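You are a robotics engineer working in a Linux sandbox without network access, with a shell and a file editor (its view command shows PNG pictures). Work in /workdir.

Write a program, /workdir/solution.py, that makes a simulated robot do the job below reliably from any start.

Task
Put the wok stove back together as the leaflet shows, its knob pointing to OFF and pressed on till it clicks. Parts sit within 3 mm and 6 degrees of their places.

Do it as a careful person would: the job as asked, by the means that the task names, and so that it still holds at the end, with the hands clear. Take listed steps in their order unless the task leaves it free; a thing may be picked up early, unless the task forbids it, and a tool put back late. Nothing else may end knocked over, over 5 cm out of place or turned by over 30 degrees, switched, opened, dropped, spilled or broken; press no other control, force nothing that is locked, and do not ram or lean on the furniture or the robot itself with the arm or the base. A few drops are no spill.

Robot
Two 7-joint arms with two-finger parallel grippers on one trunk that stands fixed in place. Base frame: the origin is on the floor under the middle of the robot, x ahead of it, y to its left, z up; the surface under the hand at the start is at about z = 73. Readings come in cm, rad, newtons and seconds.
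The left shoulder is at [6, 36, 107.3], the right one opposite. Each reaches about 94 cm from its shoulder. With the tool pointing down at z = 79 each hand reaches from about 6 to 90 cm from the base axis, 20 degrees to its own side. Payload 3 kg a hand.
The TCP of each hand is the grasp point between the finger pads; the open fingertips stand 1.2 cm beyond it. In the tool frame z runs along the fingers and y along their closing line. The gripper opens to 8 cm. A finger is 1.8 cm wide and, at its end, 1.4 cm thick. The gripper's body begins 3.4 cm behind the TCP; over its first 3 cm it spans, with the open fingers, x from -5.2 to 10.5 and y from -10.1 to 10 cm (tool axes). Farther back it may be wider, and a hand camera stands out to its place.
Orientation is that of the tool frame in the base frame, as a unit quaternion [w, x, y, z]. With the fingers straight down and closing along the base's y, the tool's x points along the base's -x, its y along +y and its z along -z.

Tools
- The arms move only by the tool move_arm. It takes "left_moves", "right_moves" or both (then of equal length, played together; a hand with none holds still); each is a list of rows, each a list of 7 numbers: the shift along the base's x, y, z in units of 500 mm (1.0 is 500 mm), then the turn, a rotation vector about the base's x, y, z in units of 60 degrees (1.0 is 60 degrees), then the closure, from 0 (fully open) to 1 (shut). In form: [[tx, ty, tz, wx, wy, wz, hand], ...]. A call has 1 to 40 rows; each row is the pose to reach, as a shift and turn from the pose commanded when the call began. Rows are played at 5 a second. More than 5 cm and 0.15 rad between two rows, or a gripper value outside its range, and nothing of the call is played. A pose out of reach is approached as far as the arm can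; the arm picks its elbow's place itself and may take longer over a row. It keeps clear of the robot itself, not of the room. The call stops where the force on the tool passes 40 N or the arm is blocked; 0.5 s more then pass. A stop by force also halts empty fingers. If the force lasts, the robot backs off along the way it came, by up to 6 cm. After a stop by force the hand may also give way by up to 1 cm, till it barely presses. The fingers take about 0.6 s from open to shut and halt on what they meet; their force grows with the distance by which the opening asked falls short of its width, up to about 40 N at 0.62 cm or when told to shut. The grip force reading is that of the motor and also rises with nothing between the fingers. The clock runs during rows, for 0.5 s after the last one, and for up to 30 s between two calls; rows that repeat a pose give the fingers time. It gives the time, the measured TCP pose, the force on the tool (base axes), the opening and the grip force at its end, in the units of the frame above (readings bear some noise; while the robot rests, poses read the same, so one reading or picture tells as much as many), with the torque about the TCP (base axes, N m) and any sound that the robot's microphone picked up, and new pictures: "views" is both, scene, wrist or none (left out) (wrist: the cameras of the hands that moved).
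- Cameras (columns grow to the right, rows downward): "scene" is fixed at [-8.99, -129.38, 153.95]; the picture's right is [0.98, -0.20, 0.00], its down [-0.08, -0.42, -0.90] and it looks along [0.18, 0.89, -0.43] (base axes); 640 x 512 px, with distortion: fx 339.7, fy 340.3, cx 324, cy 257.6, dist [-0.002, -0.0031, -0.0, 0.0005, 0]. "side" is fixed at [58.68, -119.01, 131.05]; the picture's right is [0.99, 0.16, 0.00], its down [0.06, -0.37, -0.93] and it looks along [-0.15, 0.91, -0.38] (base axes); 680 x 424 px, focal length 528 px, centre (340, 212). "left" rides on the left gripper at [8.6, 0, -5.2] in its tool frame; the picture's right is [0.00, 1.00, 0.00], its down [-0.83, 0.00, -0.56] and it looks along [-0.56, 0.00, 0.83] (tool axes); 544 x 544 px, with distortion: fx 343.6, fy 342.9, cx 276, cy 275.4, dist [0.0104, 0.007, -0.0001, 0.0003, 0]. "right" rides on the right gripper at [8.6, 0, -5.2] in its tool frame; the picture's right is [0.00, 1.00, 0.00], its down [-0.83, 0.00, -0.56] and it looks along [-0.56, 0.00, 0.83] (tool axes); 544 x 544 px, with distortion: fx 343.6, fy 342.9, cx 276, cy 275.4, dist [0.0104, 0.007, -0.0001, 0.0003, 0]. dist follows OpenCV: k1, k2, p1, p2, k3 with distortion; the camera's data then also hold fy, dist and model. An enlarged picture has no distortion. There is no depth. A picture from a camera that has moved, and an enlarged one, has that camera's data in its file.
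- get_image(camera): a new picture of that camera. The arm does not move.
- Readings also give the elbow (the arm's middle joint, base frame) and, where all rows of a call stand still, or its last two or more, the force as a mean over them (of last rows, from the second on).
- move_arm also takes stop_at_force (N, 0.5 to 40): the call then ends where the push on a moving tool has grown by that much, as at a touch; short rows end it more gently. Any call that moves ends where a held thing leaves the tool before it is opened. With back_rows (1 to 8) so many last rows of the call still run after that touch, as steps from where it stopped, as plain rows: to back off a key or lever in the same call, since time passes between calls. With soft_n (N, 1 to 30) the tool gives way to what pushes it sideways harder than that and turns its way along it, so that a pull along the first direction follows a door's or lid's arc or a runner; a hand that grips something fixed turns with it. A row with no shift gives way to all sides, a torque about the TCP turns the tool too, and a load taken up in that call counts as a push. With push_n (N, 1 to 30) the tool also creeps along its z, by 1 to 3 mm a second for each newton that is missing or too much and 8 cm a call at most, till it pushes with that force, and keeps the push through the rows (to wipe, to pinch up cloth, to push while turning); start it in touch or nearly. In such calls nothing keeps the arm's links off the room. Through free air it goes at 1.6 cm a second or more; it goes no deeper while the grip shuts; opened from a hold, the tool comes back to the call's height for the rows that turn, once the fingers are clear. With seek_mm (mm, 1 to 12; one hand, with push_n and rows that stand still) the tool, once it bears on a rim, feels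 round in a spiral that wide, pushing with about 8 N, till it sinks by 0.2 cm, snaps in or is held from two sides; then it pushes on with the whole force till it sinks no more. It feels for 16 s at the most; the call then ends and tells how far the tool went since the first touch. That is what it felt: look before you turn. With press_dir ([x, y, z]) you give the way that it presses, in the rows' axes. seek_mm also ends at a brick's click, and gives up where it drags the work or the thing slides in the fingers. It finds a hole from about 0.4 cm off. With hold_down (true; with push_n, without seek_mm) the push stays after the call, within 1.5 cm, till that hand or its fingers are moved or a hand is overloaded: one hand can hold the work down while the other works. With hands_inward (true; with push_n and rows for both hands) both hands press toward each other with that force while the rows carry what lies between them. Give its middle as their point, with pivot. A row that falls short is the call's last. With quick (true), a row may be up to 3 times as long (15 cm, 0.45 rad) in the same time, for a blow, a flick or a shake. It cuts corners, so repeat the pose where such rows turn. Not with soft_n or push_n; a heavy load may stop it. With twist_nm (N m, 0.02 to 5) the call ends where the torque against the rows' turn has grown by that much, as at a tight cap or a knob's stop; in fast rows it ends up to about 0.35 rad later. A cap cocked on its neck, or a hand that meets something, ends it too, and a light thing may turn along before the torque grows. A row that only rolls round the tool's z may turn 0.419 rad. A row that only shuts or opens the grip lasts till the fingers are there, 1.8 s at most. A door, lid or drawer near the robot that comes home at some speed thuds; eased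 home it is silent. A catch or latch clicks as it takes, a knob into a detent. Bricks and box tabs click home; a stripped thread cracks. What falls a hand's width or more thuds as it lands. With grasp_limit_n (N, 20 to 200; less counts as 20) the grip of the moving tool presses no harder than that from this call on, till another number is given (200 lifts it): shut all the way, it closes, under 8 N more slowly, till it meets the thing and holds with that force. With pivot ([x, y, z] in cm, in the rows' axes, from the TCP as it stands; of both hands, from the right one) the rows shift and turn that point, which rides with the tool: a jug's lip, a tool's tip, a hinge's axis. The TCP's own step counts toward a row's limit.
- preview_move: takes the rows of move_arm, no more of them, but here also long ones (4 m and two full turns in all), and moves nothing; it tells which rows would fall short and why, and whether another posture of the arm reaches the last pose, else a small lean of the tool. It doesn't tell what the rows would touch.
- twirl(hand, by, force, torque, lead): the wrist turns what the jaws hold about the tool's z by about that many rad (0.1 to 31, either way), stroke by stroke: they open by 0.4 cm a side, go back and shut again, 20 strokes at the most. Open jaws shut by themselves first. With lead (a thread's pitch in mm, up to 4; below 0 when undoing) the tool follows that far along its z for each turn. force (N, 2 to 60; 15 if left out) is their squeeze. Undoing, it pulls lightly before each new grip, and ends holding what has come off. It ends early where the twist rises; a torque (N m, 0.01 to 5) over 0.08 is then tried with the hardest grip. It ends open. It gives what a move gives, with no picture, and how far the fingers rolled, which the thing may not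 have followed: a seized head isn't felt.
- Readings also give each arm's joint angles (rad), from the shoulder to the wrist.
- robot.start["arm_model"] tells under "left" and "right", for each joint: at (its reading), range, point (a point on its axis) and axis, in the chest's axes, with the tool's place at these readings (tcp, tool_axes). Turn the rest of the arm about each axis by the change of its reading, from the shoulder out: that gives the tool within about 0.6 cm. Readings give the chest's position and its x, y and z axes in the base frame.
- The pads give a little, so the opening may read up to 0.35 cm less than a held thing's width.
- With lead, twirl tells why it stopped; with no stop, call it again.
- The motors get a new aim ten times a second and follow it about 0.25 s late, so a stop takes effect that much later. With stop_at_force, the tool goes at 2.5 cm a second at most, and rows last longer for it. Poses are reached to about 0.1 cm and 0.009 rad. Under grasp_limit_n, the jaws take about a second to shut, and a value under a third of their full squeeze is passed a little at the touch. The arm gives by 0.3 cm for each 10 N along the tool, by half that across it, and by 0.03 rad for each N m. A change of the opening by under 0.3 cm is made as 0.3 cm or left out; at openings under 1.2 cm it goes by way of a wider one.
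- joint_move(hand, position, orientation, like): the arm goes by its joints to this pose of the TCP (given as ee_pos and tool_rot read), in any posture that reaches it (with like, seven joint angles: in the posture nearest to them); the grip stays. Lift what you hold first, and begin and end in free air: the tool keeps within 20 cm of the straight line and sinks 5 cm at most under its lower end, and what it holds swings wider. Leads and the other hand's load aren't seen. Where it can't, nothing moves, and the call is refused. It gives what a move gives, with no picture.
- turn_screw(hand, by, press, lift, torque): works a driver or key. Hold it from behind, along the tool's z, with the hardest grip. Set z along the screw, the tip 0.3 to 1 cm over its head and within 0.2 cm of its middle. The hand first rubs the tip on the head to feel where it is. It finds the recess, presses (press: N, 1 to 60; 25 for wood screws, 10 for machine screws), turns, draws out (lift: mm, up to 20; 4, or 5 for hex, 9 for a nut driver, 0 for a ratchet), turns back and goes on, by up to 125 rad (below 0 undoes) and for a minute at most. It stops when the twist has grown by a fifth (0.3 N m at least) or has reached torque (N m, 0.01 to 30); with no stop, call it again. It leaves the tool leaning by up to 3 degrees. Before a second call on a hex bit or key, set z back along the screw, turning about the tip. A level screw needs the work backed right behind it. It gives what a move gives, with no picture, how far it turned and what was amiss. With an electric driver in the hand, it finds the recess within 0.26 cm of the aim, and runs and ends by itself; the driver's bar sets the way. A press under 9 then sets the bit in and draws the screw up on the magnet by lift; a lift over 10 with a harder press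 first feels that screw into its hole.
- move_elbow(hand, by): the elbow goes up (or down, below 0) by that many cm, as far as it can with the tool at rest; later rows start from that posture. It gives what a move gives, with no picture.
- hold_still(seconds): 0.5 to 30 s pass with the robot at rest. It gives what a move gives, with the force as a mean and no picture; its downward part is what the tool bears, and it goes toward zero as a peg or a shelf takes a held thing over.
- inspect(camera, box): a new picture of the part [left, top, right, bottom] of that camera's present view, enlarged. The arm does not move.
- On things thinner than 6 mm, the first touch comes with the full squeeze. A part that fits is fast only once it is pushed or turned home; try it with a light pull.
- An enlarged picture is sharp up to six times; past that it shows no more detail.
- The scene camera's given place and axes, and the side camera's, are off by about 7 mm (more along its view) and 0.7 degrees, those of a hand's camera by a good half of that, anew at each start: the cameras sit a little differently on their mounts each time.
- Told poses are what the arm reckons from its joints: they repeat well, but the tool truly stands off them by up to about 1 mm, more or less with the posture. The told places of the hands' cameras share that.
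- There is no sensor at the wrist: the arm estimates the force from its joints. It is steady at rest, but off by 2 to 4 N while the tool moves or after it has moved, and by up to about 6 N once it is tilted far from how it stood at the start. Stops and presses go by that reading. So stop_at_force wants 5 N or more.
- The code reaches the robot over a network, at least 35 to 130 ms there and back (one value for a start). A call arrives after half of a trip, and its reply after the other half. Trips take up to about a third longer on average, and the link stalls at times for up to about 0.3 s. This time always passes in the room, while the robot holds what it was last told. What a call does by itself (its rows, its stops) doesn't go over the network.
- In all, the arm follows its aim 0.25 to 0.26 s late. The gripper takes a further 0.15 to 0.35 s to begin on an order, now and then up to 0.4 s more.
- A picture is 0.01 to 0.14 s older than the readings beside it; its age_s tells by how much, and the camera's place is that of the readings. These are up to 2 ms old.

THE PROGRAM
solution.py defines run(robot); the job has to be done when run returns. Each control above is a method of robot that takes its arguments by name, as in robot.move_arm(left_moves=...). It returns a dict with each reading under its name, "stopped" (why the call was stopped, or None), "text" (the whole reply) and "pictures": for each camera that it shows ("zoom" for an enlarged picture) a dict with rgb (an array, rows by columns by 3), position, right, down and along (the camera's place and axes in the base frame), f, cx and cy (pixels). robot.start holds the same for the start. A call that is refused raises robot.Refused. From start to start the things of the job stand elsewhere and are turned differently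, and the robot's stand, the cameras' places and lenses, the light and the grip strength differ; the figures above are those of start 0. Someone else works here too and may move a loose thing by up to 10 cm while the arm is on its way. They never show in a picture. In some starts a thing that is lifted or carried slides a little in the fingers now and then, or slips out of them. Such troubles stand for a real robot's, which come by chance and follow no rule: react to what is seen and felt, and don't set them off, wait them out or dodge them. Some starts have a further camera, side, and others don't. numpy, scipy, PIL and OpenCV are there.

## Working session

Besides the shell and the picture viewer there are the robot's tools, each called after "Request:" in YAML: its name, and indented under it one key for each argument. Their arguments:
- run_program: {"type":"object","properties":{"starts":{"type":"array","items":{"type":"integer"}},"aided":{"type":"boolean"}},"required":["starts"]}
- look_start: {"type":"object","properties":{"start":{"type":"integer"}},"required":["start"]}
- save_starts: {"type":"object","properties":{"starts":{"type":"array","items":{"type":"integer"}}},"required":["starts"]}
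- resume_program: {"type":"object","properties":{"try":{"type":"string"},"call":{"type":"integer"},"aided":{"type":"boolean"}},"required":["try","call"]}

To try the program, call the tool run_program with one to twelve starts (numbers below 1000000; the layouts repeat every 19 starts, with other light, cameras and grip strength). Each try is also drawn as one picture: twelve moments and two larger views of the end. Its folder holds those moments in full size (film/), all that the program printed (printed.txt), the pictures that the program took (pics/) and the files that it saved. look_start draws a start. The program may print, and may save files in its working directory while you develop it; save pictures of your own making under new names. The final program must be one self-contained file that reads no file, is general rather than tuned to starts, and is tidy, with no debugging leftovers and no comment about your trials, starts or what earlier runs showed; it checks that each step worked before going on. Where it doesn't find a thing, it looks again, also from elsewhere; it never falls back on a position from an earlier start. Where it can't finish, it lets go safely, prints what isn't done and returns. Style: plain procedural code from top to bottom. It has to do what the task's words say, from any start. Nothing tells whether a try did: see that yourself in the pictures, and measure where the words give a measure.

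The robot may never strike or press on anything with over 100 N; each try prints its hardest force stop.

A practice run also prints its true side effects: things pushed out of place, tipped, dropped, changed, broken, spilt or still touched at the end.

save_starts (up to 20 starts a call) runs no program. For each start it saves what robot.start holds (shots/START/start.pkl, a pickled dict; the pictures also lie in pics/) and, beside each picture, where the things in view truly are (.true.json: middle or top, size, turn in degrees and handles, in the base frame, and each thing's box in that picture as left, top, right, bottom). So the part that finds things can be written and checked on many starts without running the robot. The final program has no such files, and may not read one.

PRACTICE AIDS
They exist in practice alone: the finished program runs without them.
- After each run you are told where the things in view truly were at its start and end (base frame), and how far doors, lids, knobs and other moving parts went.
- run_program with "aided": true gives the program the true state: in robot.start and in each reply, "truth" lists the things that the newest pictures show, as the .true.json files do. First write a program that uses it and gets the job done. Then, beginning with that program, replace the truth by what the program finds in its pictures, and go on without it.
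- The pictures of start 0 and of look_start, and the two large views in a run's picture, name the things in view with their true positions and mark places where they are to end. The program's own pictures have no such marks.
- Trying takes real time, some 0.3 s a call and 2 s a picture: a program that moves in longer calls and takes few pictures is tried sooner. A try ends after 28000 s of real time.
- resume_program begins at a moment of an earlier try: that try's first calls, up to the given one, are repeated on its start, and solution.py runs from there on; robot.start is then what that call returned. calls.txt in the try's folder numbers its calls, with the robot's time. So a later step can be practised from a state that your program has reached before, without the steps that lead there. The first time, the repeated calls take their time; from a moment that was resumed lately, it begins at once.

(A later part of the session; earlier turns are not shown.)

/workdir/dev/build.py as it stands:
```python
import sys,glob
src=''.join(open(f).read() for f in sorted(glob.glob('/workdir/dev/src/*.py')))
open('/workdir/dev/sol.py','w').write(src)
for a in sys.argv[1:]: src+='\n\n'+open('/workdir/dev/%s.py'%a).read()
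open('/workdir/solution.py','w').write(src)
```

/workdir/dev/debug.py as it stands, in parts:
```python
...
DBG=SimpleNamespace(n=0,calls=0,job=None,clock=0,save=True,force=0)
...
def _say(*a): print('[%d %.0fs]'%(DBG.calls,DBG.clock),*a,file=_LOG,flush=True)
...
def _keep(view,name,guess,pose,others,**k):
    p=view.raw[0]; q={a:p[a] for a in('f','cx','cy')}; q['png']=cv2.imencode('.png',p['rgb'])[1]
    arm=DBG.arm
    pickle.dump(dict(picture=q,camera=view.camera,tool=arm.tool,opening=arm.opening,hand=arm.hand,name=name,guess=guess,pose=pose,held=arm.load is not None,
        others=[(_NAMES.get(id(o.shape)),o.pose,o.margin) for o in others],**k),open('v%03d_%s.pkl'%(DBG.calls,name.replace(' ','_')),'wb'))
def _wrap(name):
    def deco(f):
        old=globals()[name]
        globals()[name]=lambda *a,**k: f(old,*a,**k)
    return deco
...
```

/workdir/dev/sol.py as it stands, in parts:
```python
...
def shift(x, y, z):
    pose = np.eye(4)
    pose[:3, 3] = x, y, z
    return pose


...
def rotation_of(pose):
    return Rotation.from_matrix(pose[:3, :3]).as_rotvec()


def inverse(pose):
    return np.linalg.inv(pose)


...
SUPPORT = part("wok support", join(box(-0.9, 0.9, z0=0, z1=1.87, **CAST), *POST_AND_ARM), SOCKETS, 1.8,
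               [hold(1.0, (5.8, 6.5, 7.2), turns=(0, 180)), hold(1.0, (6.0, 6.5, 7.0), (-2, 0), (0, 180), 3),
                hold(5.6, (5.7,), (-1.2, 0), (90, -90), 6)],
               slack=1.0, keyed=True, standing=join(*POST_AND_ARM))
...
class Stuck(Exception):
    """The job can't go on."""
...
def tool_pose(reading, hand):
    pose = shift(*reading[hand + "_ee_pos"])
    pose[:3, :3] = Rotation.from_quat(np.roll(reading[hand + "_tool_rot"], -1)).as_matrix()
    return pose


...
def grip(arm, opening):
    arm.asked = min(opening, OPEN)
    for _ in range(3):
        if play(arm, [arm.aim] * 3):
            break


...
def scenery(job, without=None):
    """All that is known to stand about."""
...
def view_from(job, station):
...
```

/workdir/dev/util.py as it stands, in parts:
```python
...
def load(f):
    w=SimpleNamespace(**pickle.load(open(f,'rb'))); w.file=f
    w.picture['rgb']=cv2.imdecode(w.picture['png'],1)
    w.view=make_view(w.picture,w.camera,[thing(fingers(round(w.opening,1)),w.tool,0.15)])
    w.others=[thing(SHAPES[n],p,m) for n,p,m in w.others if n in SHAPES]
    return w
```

View /workdir/runs/049_start120/film.png

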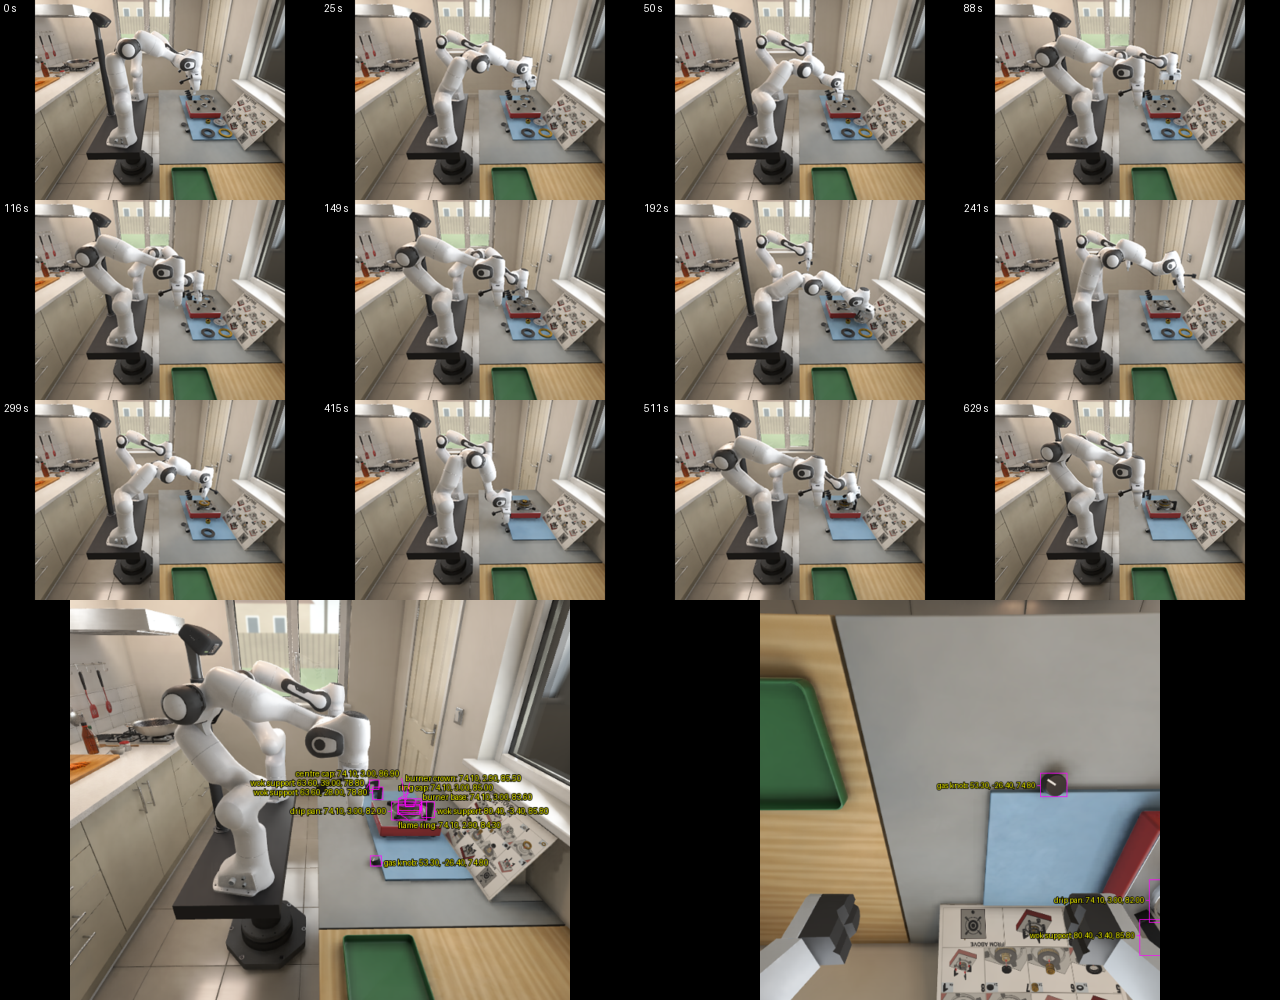

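```bash
cd /workdir && awk -F'[][ ]' '$2>=160 && $2<=205' runs/049_start110/log.txt | cut -c1-260; sed -n 180,192p runs/049_start110/calls.txt; ls runs/049_start120 | grep -E "^[dv]3[2-7]" | tr '\n' ' '; ls runs/049_start120/pics | tail -30 | tr '\n' ' '; ls runs | grep ^026
```

```text
[161 271s]   measure flame ring [0.83] OK [68.97 -1.97 83.59] t0.0 h-0.1 moved [-0.04  0.02 -0.04] 0.1deg
[161 271s] SEATED flame ring [-0.08  0.04  0.02] t0.0 h0.2
[161 271s] plan ring cap right w2.4 cost 1.0 yaw 0 lean 0 [-0.    4.19  1.65] reach 24.7 (0.4s)
[161 271s] plan ring cap right w2.4 cost 3.8 yaw 0 lean 0 [-0.    4.19  1.65] reach 24.7 (3.1s)
[165 282s]   measure ring cap [0.82] OK [ 60.15 -43.03  73.94] t15.3 h0.4 moved [ 0.04 -0.03  0.16] 0.3deg
[165 282s] plan ring cap right w2.4 cost 2.9 yaw 0 lean 0 [0.   4.19 1.45] reach 24.6 (1.9s)
[168 288s]   measure ring cap [0.81] OK [ 60.15 -43.04  73.93] t15.4 h-0.2 moved [-0.   -0.01 -0.01] 0.3deg
[172 296s] PICKED ring cap 2.35
[176 304s]   measure ring cap [0.76] OK [69.07 -2.03 86.95] t0.1 h-0.0 moved [ 0.01 -0.03 -0.01] 0.2deg
[177 304s]   stove 0.82 [69.04 -1.99 81.17] t0.0 h-0.2 moved [-0.01  0.02  0.  ]
[180 307s]   measure ring cap [0.78] OK [69.04 -1.93 85.98] t0.1 h-0.1 moved [0.02 0.03 0.01] 0.1deg
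[181 307s]   stove 0.81 [69.06 -1.99 81.17] t0.0 h-0.3 moved [ 0.01  0.01 -0.  ]
[187 315s] lower short 0.02 off [ 0.05 -0.04  0.03] yaw -0 reach 7.2
[188 316s] STOP stopped in row 1 (right hand): the force on the tool passed its limit at 40 N (the readings are from after the stop); the commanded pose is now the measured one {'right': [-0.5, 1.2, -0.4]}
[193 322s]   measure ring cap [0.82] OK [69.01 -2.07 84.28] t0.0 h-0.2 moved [-0.18 -0.04 -0.09] 0.2deg
[193 322s] SEATED ring cap [-0.04 -0.07  0.01] t0.0 h0.0
[193 322s] plan burner crown right w4.1 cost 1.9 yaw -75 lean 10 [ 0.   -0.    1.92] reach 15.5 (0.4s)
[193 322s] plan burner crown right w4.1 cost 2.3 yaw 90 lean 10 [ 0.   -0.    1.92] reach 16.3 (0.8s)
[196 330s]   measure burner crown [0.81] OK [ 68.   -20.74  74.2 ] t0.1 h-0.1 moved [-0.1  -0.07  0.12] 0.1deg
[196 330s] plan burner crown right w4.1 cost 1.6 yaw 90 lean 0 [-0.   -0.    2.88] reach 16.0 (0.6s)
[199 335s]   measure burner crown [0.82] OK [ 68.02 -20.68  74.21] t0.1 h0.0 moved [0.03 0.06 0.01] 0.1deg
[203 342s] PICKED burner crown 4.02
180 307.3 s inspect
181 307.7 s inspect
182 309.3 s move_arm
183 310.2 s move_arm
184 311.2 s move_arm
185 312.2 s move_arm
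186 313.2 s move_arm
187 315.4 s move_arm
188 316.2 s move_arm
189 317.4 s move_arm
190 319.4 s move_arm
191 321.2 s move_arm
192 322.2 s move_arm
d329_wok_support.jpg d330_wok_support.jpg d334_wok_support.jpg d342_wok_support.jpg d343_wok_support.jpg d344_wok_support.jpg d349_wok_support.jpg d352_wok_support.jpg d353_wok_support.jpg d356_wok_support.jpg d361_wok_support.jpg d364_wok_support.jpg d365_wok_support.jpg d368_wok_support.jpg d369_wok_support.jpg d370_wok_support.jpg d371_wok_support.jpg v329_wok_support.pkl v330_wok_support.pkl v334_wok_support.pkl v342_wok_support.pkl v343_wok_support.pkl v344_wok_support.pkl v349_wok_support.pkl v352_wok_support.pkl v353_wok_support.pkl v356_wok_support.pkl v361_wok_support.pkl v364_wok_support.pkl v365_wok_support.pkl v368_wok_support.pkl v369_wok_support.pkl v370_wok_support.pkl v371_wok_support.pkl 397_zoom.json 397_zoom.png 398_zoom.json 398_zoom.png 399_zoom.json 399_zoom.png 401_zoom.json 401_zoom.png 402_zoom.json 402_zoom.png 407_zoom.json 407_zoom.png 408_zoom.json 408_zoom.png 410_zoom.json 410_zoom.png 411_zoom.json 411_zoom.png 412_zoom.json 412_zoom.png 414_zoom.json 414_zoom.png 415_zoom.json 415_zoom.png 416_zoom.json 416_zoom.png 417_zoom.json 417_zoom.png 418_zoom.json 418_zoom.png 026_start46
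026_start47
026_start52
026_start56
```

```bash
cd /workdir/runs/049_start120 && ls pics | grep png | tail -32 | tr '\n' ' '; python3 - <<'E'
import glob,cv2,numpy as np,json
fs=sorted(glob.glob('pics/*_zoom.png'))
out=[]
for f in fs[-28:]:
    j=json.load(open(f[:-3]+'json'))
    if j.get('f',999)<450: out.append(f)
print(out)
ims=[cv2.resize(cv2.imread(f)[::-1,::-1],(540,540)) for f in out[:6]]
while len(ims)<6: ims.append(ims[0]*0)
cv2.imwrite('/tmp/a.png',np.vstack([np.hstack(ims[:3]),np.hstack(ims[3:])]))
E
```

```text
343_zoom.png 344_zoom.png 356_zoom.png 360_zoom.png 363_zoom.png 373_zoom.png 374_zoom.png 375_zoom.png 378_zoom.png 379_zoom.png 383_zoom.png 387_zoom.png 388_zoom.png 389_zoom.png 390_zoom.png 394_zoom.png 395_zoom.png 397_zoom.png 398_zoom.png 399_zoom.png 401_zoom.png 402_zoom.png 407_zoom.png 408_zoom.png 410_zoom.png 411_zoom.png 412_zoom.png 414_zoom.png 415_zoom.png 416_zoom.png 417_zoom.png 418_zoom.png ['pics/373_zoom.png', 'pics/378_zoom.png', 'pics/383_zoom.png', 'pics/387_zoom.png', 'pics/394_zoom.png', 'pics/397_zoom.png', 'pics/401_zoom.png', 'pics/407_zoom.png', 'pics/410_zoom.png', 'pics/414_zoom.png']
```

View /tmp/a.png

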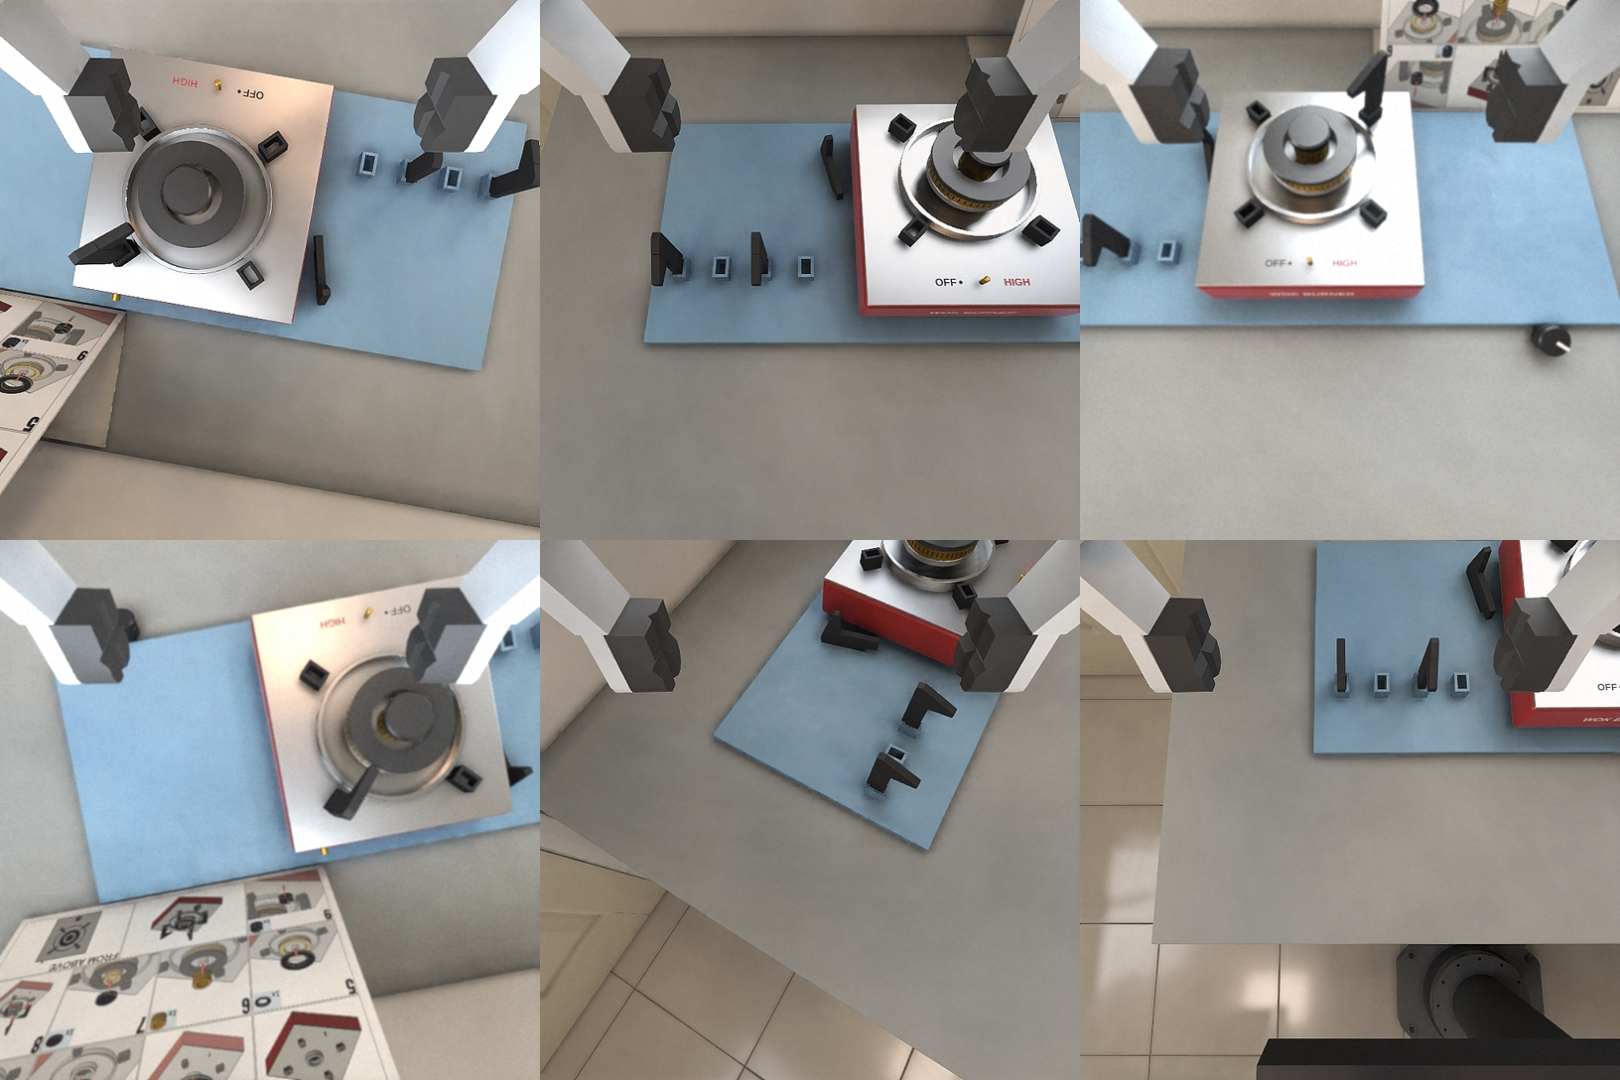

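```bash
cd /workdir/dev && cp -r src src_v9
cat > supdrop.py <<'E'
DBG.dropped=set()
COLLECT=True
@_wrap('travel')
def _(old,arm,goal,standing):
    global play
    if not arm.load or arm.load.item.kind is not SUPPORT or not DBG.job.items[5].seated or len(DBG.dropped)>=(4 if COLLECT else 2) or id(arm.load.item) in DBG.dropped or arm.load.item.astray or np.linalg.norm((goal-arm.aim)[:2,3])<8: return old(arm,goal,standing)
    item=arm.load.item; DBG.dropped.add(id(item))
    rng=DBG.rng=getattr(DBG,'rng',None) or np.random.default_rng(int(1e5*DBG.job.stove[0,3])%10000)
    real=play; got=[]
    play=lambda a,p,**k: (got.extend(p),True)[1]
    old(arm,goal,standing); play=real
    far=np.cumsum([np.linalg.norm((p-q)[:3,3]) for p,q in zip(got,[arm.aim]+got)]); want=rng.uniform(5,min(far[-1],38))
    k=max(int(np.argmin(abs(far-want)))-2,0); got=got[:k+5]
    if k>12: play(arm,got[:k-5]); got=got[k-5:]; k=5
    rows=[[*(p-arm.aim)[:3,3]/50,*rotation_of(p@inverse(arm.aim))/np.radians(60),1 if i<k else 1-(arm.load.width+.5)/8] for i,p in enumerate(got)]
    r=arm.robot.move_arm(**{arm.hand+'_moves':np.array(rows).tolist()}); arm.tool=tool_pose(r,arm.hand); arm.aim=arm.tool if r['stopped'] else got[-1]; arm.load=None
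    grip(arm,0); item.pose,item.last_seen,item.astray=None,got[min(k+3,len(got)-1)],True
    _say('DROPPED on purpose',item.kind.name,item.last_seen[:3,3])
    if COLLECT:
        job=DBG.job; x,y=item.last_seen[:2,3]; side=1 if y>0 else -1
        for st in (x,y,-20*side,-15),(x,y,-90*side,-10),(x,y,-170*side,-30),(x,y,35*side,-15):
            a,view=view_from(job,st); _keep(view,'fall%d'%len(DBG.dropped),None,None,scenery(job),station=st,stove=job.stove,board=job.board)
        item.seated,item.astray,item.seat=True,False,shift(0,0,-300)
        if len(DBG.dropped)==4: raise Stuck('test')
    raise Dropped
E
python3 build.py debug supdrop
```

```text
(no output)
```

Request:
run_program:
  starts: [109]

```text
start 109: the program ran to its end; ended at 634 s after 368 calls; force stops 0; side effects: none; picture: runs/050_start109/film.png
truly, at the start (base frame, cm): drip pan middle [76.8, 33.9, 75.0], turned -122.0 degrees; burner base middle [77.8, -22.5, 76.5], turned -90.0 degrees; flame ring middle [77.8, -35.5, 74.9], turned -90.0 degrees; ring cap middle [63.8, -35.5, 74.9], turned -90.0 degrees; burner crown middle [66.3, -22.5, 75.5], turned -90.0 degrees; centre cap middle [49.0, -6.6, 74.0], turned -88.0 degrees; wok support middle [58.6, 34.0, 78.8], turned 0.0 degrees; wok support middle [58.6, 28.5, 78.8], turned 0.0 degrees; wok support middle [58.6, 23.0, 78.8], turned 0.0 degrees; wok support middle [58.6, 17.5, 78.8], turned 0.0 degrees; gas knob middle [46.6, -28.6, 74.2], turned 144.0 degrees; wok stove middle [67.9, -2.0, 78.6], turned -90.0 degrees; blue draining board middle [67.3, -2.0, 74.5], turned -90.0 degrees
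truly, at the end (base frame, cm): drip pan middle [69.1, -2.0, 82.0], turned -123.0 degrees; burner base middle [69.1, -1.9, 83.6], turned -90.0 degrees; flame ring middle [69.1, -1.9, 84.3], turned -94.0 degrees; ring cap middle [69.0, -1.9, 85.0], turned -90.0 degrees; burner crown middle [69.1, -1.9, 85.5], turned -90.0 degrees; centre cap middle [69.0, -2.0, 86.9], turned -94.0 degrees; wok support middle [58.6, 34.0, 78.8], turned 0.0 degrees; wok support middle [61.9, 22.4, 74.7], turned 13.0 degrees; wok support middle [58.6, 22.5, 78.8], turned 0.0 degrees; wok support middle [58.6, 17.5, 78.8], turned 0.0 degrees; gas knob middle [46.6, -28.6, 74.2], turned 144.0 degrees
Not done: the wok support was not found. Still to go on: wok support, wok support, wok support, gas knob.
```

```bash
cd /workdir; ls; ls dev dev/src; wc -l dev/src/*; diff -r dev/src dev/src_v9 && echo same; cat dev/supdrop.py
```

```text
dev
pics
runs
shots
solution.py
start0
dev:
ba.py
ba_left.py
ba_parts.py
ba_stove.py
ba_sup.py
build.py
cal.py
cal2.py
collect.py
data.py
debug.py
droptest.py
ed.py
lib0.py
mont.py
odd.py
reachtest.py
rect.py
shove.py
sim.py
sol.py
src
src_v5
src_v6
src_v7
src_v8
src_v9
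stove0.pkl
stove0L.pkl
supdrop.py
t1.py
t10.py
t11.py
t12.py
t13.py
t14.py
t15.py
t16.py
t2.py
t20.py
t21.py
t22.py
t23.py
t24.py
t25.py
t26.py
t27.py
t28.py
t29.py
t3.py
t30.py
t31.py
t32.py
t33.py
t34.py
t4.py
t5.py
t6.py
t7.py
t8.py
t9.py
under.py
util.py

dev/src:
a_geometry.py
b_vision.py
c_search.py
d_arms.py
e_find.py
f_plan.py
g_work.py
  278 dev/src/a_geometry.py
  159 dev/src/b_vision.py
  164 dev/src/c_search.py
  192 dev/src/d_arms.py
  249 dev/src/e_find.py
  105 dev/src/f_plan.py
  383 dev/src/g_work.py
 1530 total
same
DBG.dropped=set()
COLLECT=True
@_wrap('travel')
def _(old,arm,goal,standing):
    global play
    if not arm.load or arm.load.item.kind is not SUPPORT or not DBG.job.items[5].seated or len(DBG.dropped)>=(4 if COLLECT else 2) or id(arm.load.item) in DBG.dropped or arm.load.item.astray or np.linalg.norm((goal-arm.aim)[:2,3])<8: return old(arm,goal,standing)
    item=arm.load.item; DBG.dropped.add(id(item))
    rng=DBG.rng=getattr(DBG,'rng',None) or np.random.default_rng(int(1e5*DBG.job.stove[0,3])%10000)
    real=play; got=[]
    play=lambda a,p,**k: (got.extend(p),True)[1]
    old(arm,goal,standing); play=real
    far=np.cumsum([np.linalg.norm((p-q)[:3,3]) for p,q in zip(got,[arm.aim]+got)]); want=rng.uniform(5,min(far[-1],38))
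    k=max(int(np.argmin(abs(far-want)))-2,0); got=got[:k+5]
    if k>12: play(arm,got[:k-5]); got=got[k-5:]; k=5
    rows=[[*(p-arm.aim)[:3,3]/50,*rotation_of(p@inverse(arm.aim))/np.radians(60),1 if i<k else 1-(arm.load.width+.5)/8] for i,p in enumerate(got)]
    r=arm.robot.move_arm(**{arm.hand+'_moves':np.array(rows).tolist()}); arm.tool=tool_pose(r,arm.hand); arm.aim=arm.tool if r['stopped'] else got[-1]; arm.load=None
    grip(arm,0); item.pose,item.last_seen,item.astray=None,got[min(k+3,len(got)-1)],True
    _say('DROPPED on purpose',item.kind.name,item.last_seen[:3,3])
    if COLLECT:
        job=DBG.job; x,y=item.last_seen[:2,3]; side=1 if y>0 else -1
        for st in (x,y,-20*side,-15),(x,y,-90*side,-10),(x,y,-170*side,-30),(x,y,35*side,-15):
            a,view=view_from(job,st); _keep(view,'fall%d'%len(DBG.dropped),None,None,scenery(job),station=st,stove=job.stove,board=job.board)
        item.seated,item.astray,item.seat=True,False,shift(0,0,-300)
        if len(DBG.dropped)==4: raise Stuck('test')
    raise Dropped
```

```bash
cd /workdir; ls runs | tail -20; ls runs/050_start109 | head -50; tail -40 runs/050_start109/log.txt
```

```text
046_start107
046_start96
046_start97
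046_start98
046_start99
047_start102
048_start108
049_start109
049_start110
049_start111
049_start112
049_start113
049_start114
049_start115
049_start116
049_start117
049_start118
049_start119
049_start120
050_start109
calls.txt
d028_drip_pan.jpg
d029_drip_pan.jpg
d030_drip_pan.jpg
d031_burner_base.jpg
d032_flame_ring.jpg
d033_ring_cap.jpg
d034_burner_crown.jpg
d035_centre_cap.jpg
d036_centre_cap.jpg
d037_centre_cap.jpg
d038_gas_knob.jpg
d066_drip_pan.jpg
d067_wok_support.jpg
d068_wok_support.jpg
d069_wok_support.jpg
d070_wok_support.jpg
d073_drip_pan.jpg
d076_drip_pan.jpg
d084_drip_pan.jpg
d085_stove.jpg
d088_drip_pan.jpg
d089_stove.jpg
d100_drip_pan.jpg
d106_burner_base.jpg
d109_burner_base.jpg
d116_burner_base.jpg
d117_stove.jpg
d120_burner_base.jpg
d121_stove.jpg
d132_burner_base.jpg
d135_flame_ring.jpg
d138_flame_ring.jpg
d146_flame_ring.jpg
d147_stove.jpg
d150_flame_ring.jpg
d151_stove.jpg
d162_flame_ring.jpg
d165_ring_cap.jpg
d168_ring_cap.jpg
d176_ring_cap.jpg
d177_stove.jpg
d180_ring_cap.jpg
d181_stove.jpg
d192_ring_cap.jpg
d195_burner_crown.jpg
d198_burner_crown.jpg
d205_burner_crown.jpg
d206_stove.jpg
d209_burner_crown.jpg
[316 536s] survey (66, 22, 0, -15)
[319 540s]   measure wok support [0.41, 0.41] NO [59.72 21.67 74.2 ] t0.0 h-3.3 moved [ 0.04 -0.12 -0.  ] 0.0deg
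[319 540s] missing ['wok support', 'wok support']
[319 540s] survey (48, 38, 0, -25)
[322 544s]   measure wok support [0.24, 0.24] NO [26.26 44.1  73.  ] t0.0 h-3.4 moved [-0.04 -0.   -0.  ] 0.0deg
[322 544s] missing ['wok support', 'wok support']
[322 544s] survey (80, 12, -170, -35)
[325 553s] missing ['wok support', 'wok support']
[325 553s] survey (64, -1, 0, -15)
[331 568s]   measure wok support [0.22, 0.23] NO [84.83 -9.33 74.2 ] t0.0 h0.9 moved [-0.81  0.31 -0.  ] 0.0deg
[332 568s]   measure wok support [0.17, 0.17] NO [59.44 28.48 74.2 ] t0.0 h0.1 moved [-0.15  0.17 -0.  ] 0.0deg
[332 568s] missing ['wok support', 'wok support']
[332 568s] survey (72, 45, -60, -15)
[337 580s]   measure wok support [0.41, 0.41] NO [91.14 59.8  73.01] t0.0 h2.4 moved [-1.23  0.82 -0.  ] 0.0deg
[338 580s]   measure wok support [0.33, 0.4] NO [82.35 58.44 73.01] t0.0 h2.7 moved [-1.65  0.39  0.  ] 0.0deg
[339 580s]   measure wok support [0.15, 0.16] NO [44.39 61.42 73.01] t0.0 h0.4 moved [ 0.39  0.16 -0.  ] 0.0deg
[340 580s]   measure wok support [0.4, 0.4] NO [86.83 59.62 73.01] t0.0 h2.4 moved [-1.07 -0.28 -0.  ] 0.0deg
[340 580s] missing ['wok support', 'wok support']
[340 580s] survey (42, 1, 0, -30)
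[343 590s] missing ['wok support', 'wok support']
[343 590s] survey (80, -12, 170, -35)
[349 604s]   measure wok support [0.3, 0.34] NO [ 87.73 -46.15  73.  ] t0.0 h5.0 moved [ 0.45 -0.2  -0.  ] 0.0deg
[350 604s]   measure wok support [0.33, 0.47] NO [ 89.41 -11.47  73.  ] t0.0 h1.3 moved [ 1.17 -1.08 -0.  ] 0.0deg
[351 604s]   measure wok support [0.37, 0.35] NO [ 63.55 -15.07  74.2 ] t0.0 h1.3 moved [ 0.13 -0.1  -0.  ] 0.0deg
[352 604s]   measure wok support [0.37, 0.24] NO [ 90.28 -47.28  73.  ] t0.0 h0.6 moved [ 0.33 -0.1   0.  ] 0.0deg
[352 604s] missing ['wok support', 'wok support']
[352 604s] survey (66, -22, 0, -15)
[356 614s]   measure wok support [0.2, 0.32] NO [ 71.4  -15.63  74.21] t0.0 h-3.8 moved [-1.99  0.37 -0.  ] 0.0deg
[357 614s]   measure wok support [0.2, 0.35] NO [ 69.34 -15.62  74.21] t0.0 h-3.9 moved [ 0.66  0.38 -0.  ] 0.0deg
[357 614s] missing ['wok support', 'wok support']
[357 614s] survey (48, -38, 0, -25)
[360 620s]   measure wok support [0.37, 0.37] NO [ 26.38 -33.01  73.01] t0.0 h-3.4 moved [ 0.09  0.02 -0.  ] 0.0deg
[360 620s] missing ['wok support', 'wok support']
[360 620s] survey (72, -45, 60, -15)
[363 625s]   measure wok support [0.26, 0.27] NO [ 94.22 -52.95  73.01] t0.0 h4.8 moved [ 1.48  0.44 -0.  ] 0.0deg
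[364 625s]   measure wok support [0.32, 0.27] NO [ 95.17 -51.84  73.01] t0.0 h4.8 moved [-0.55 -0.11  0.  ] 0.0deg
[365 625s]   measure wok support [0.28, 0.28] NO [ 85.93 -52.9   73.01] t0.0 h4.9 moved [-0.12  0.03  0.  ] 0.0deg
[366 625s]   measure wok support [0.29, 0.33] NO [ 95.28 -63.02  73.01] t0.0 h0.4 moved [ 1.05  0.23 -0.  ] 0.0deg
[366 625s] missing ['wok support', 'wok support']
[368 634s] cpu 76
```

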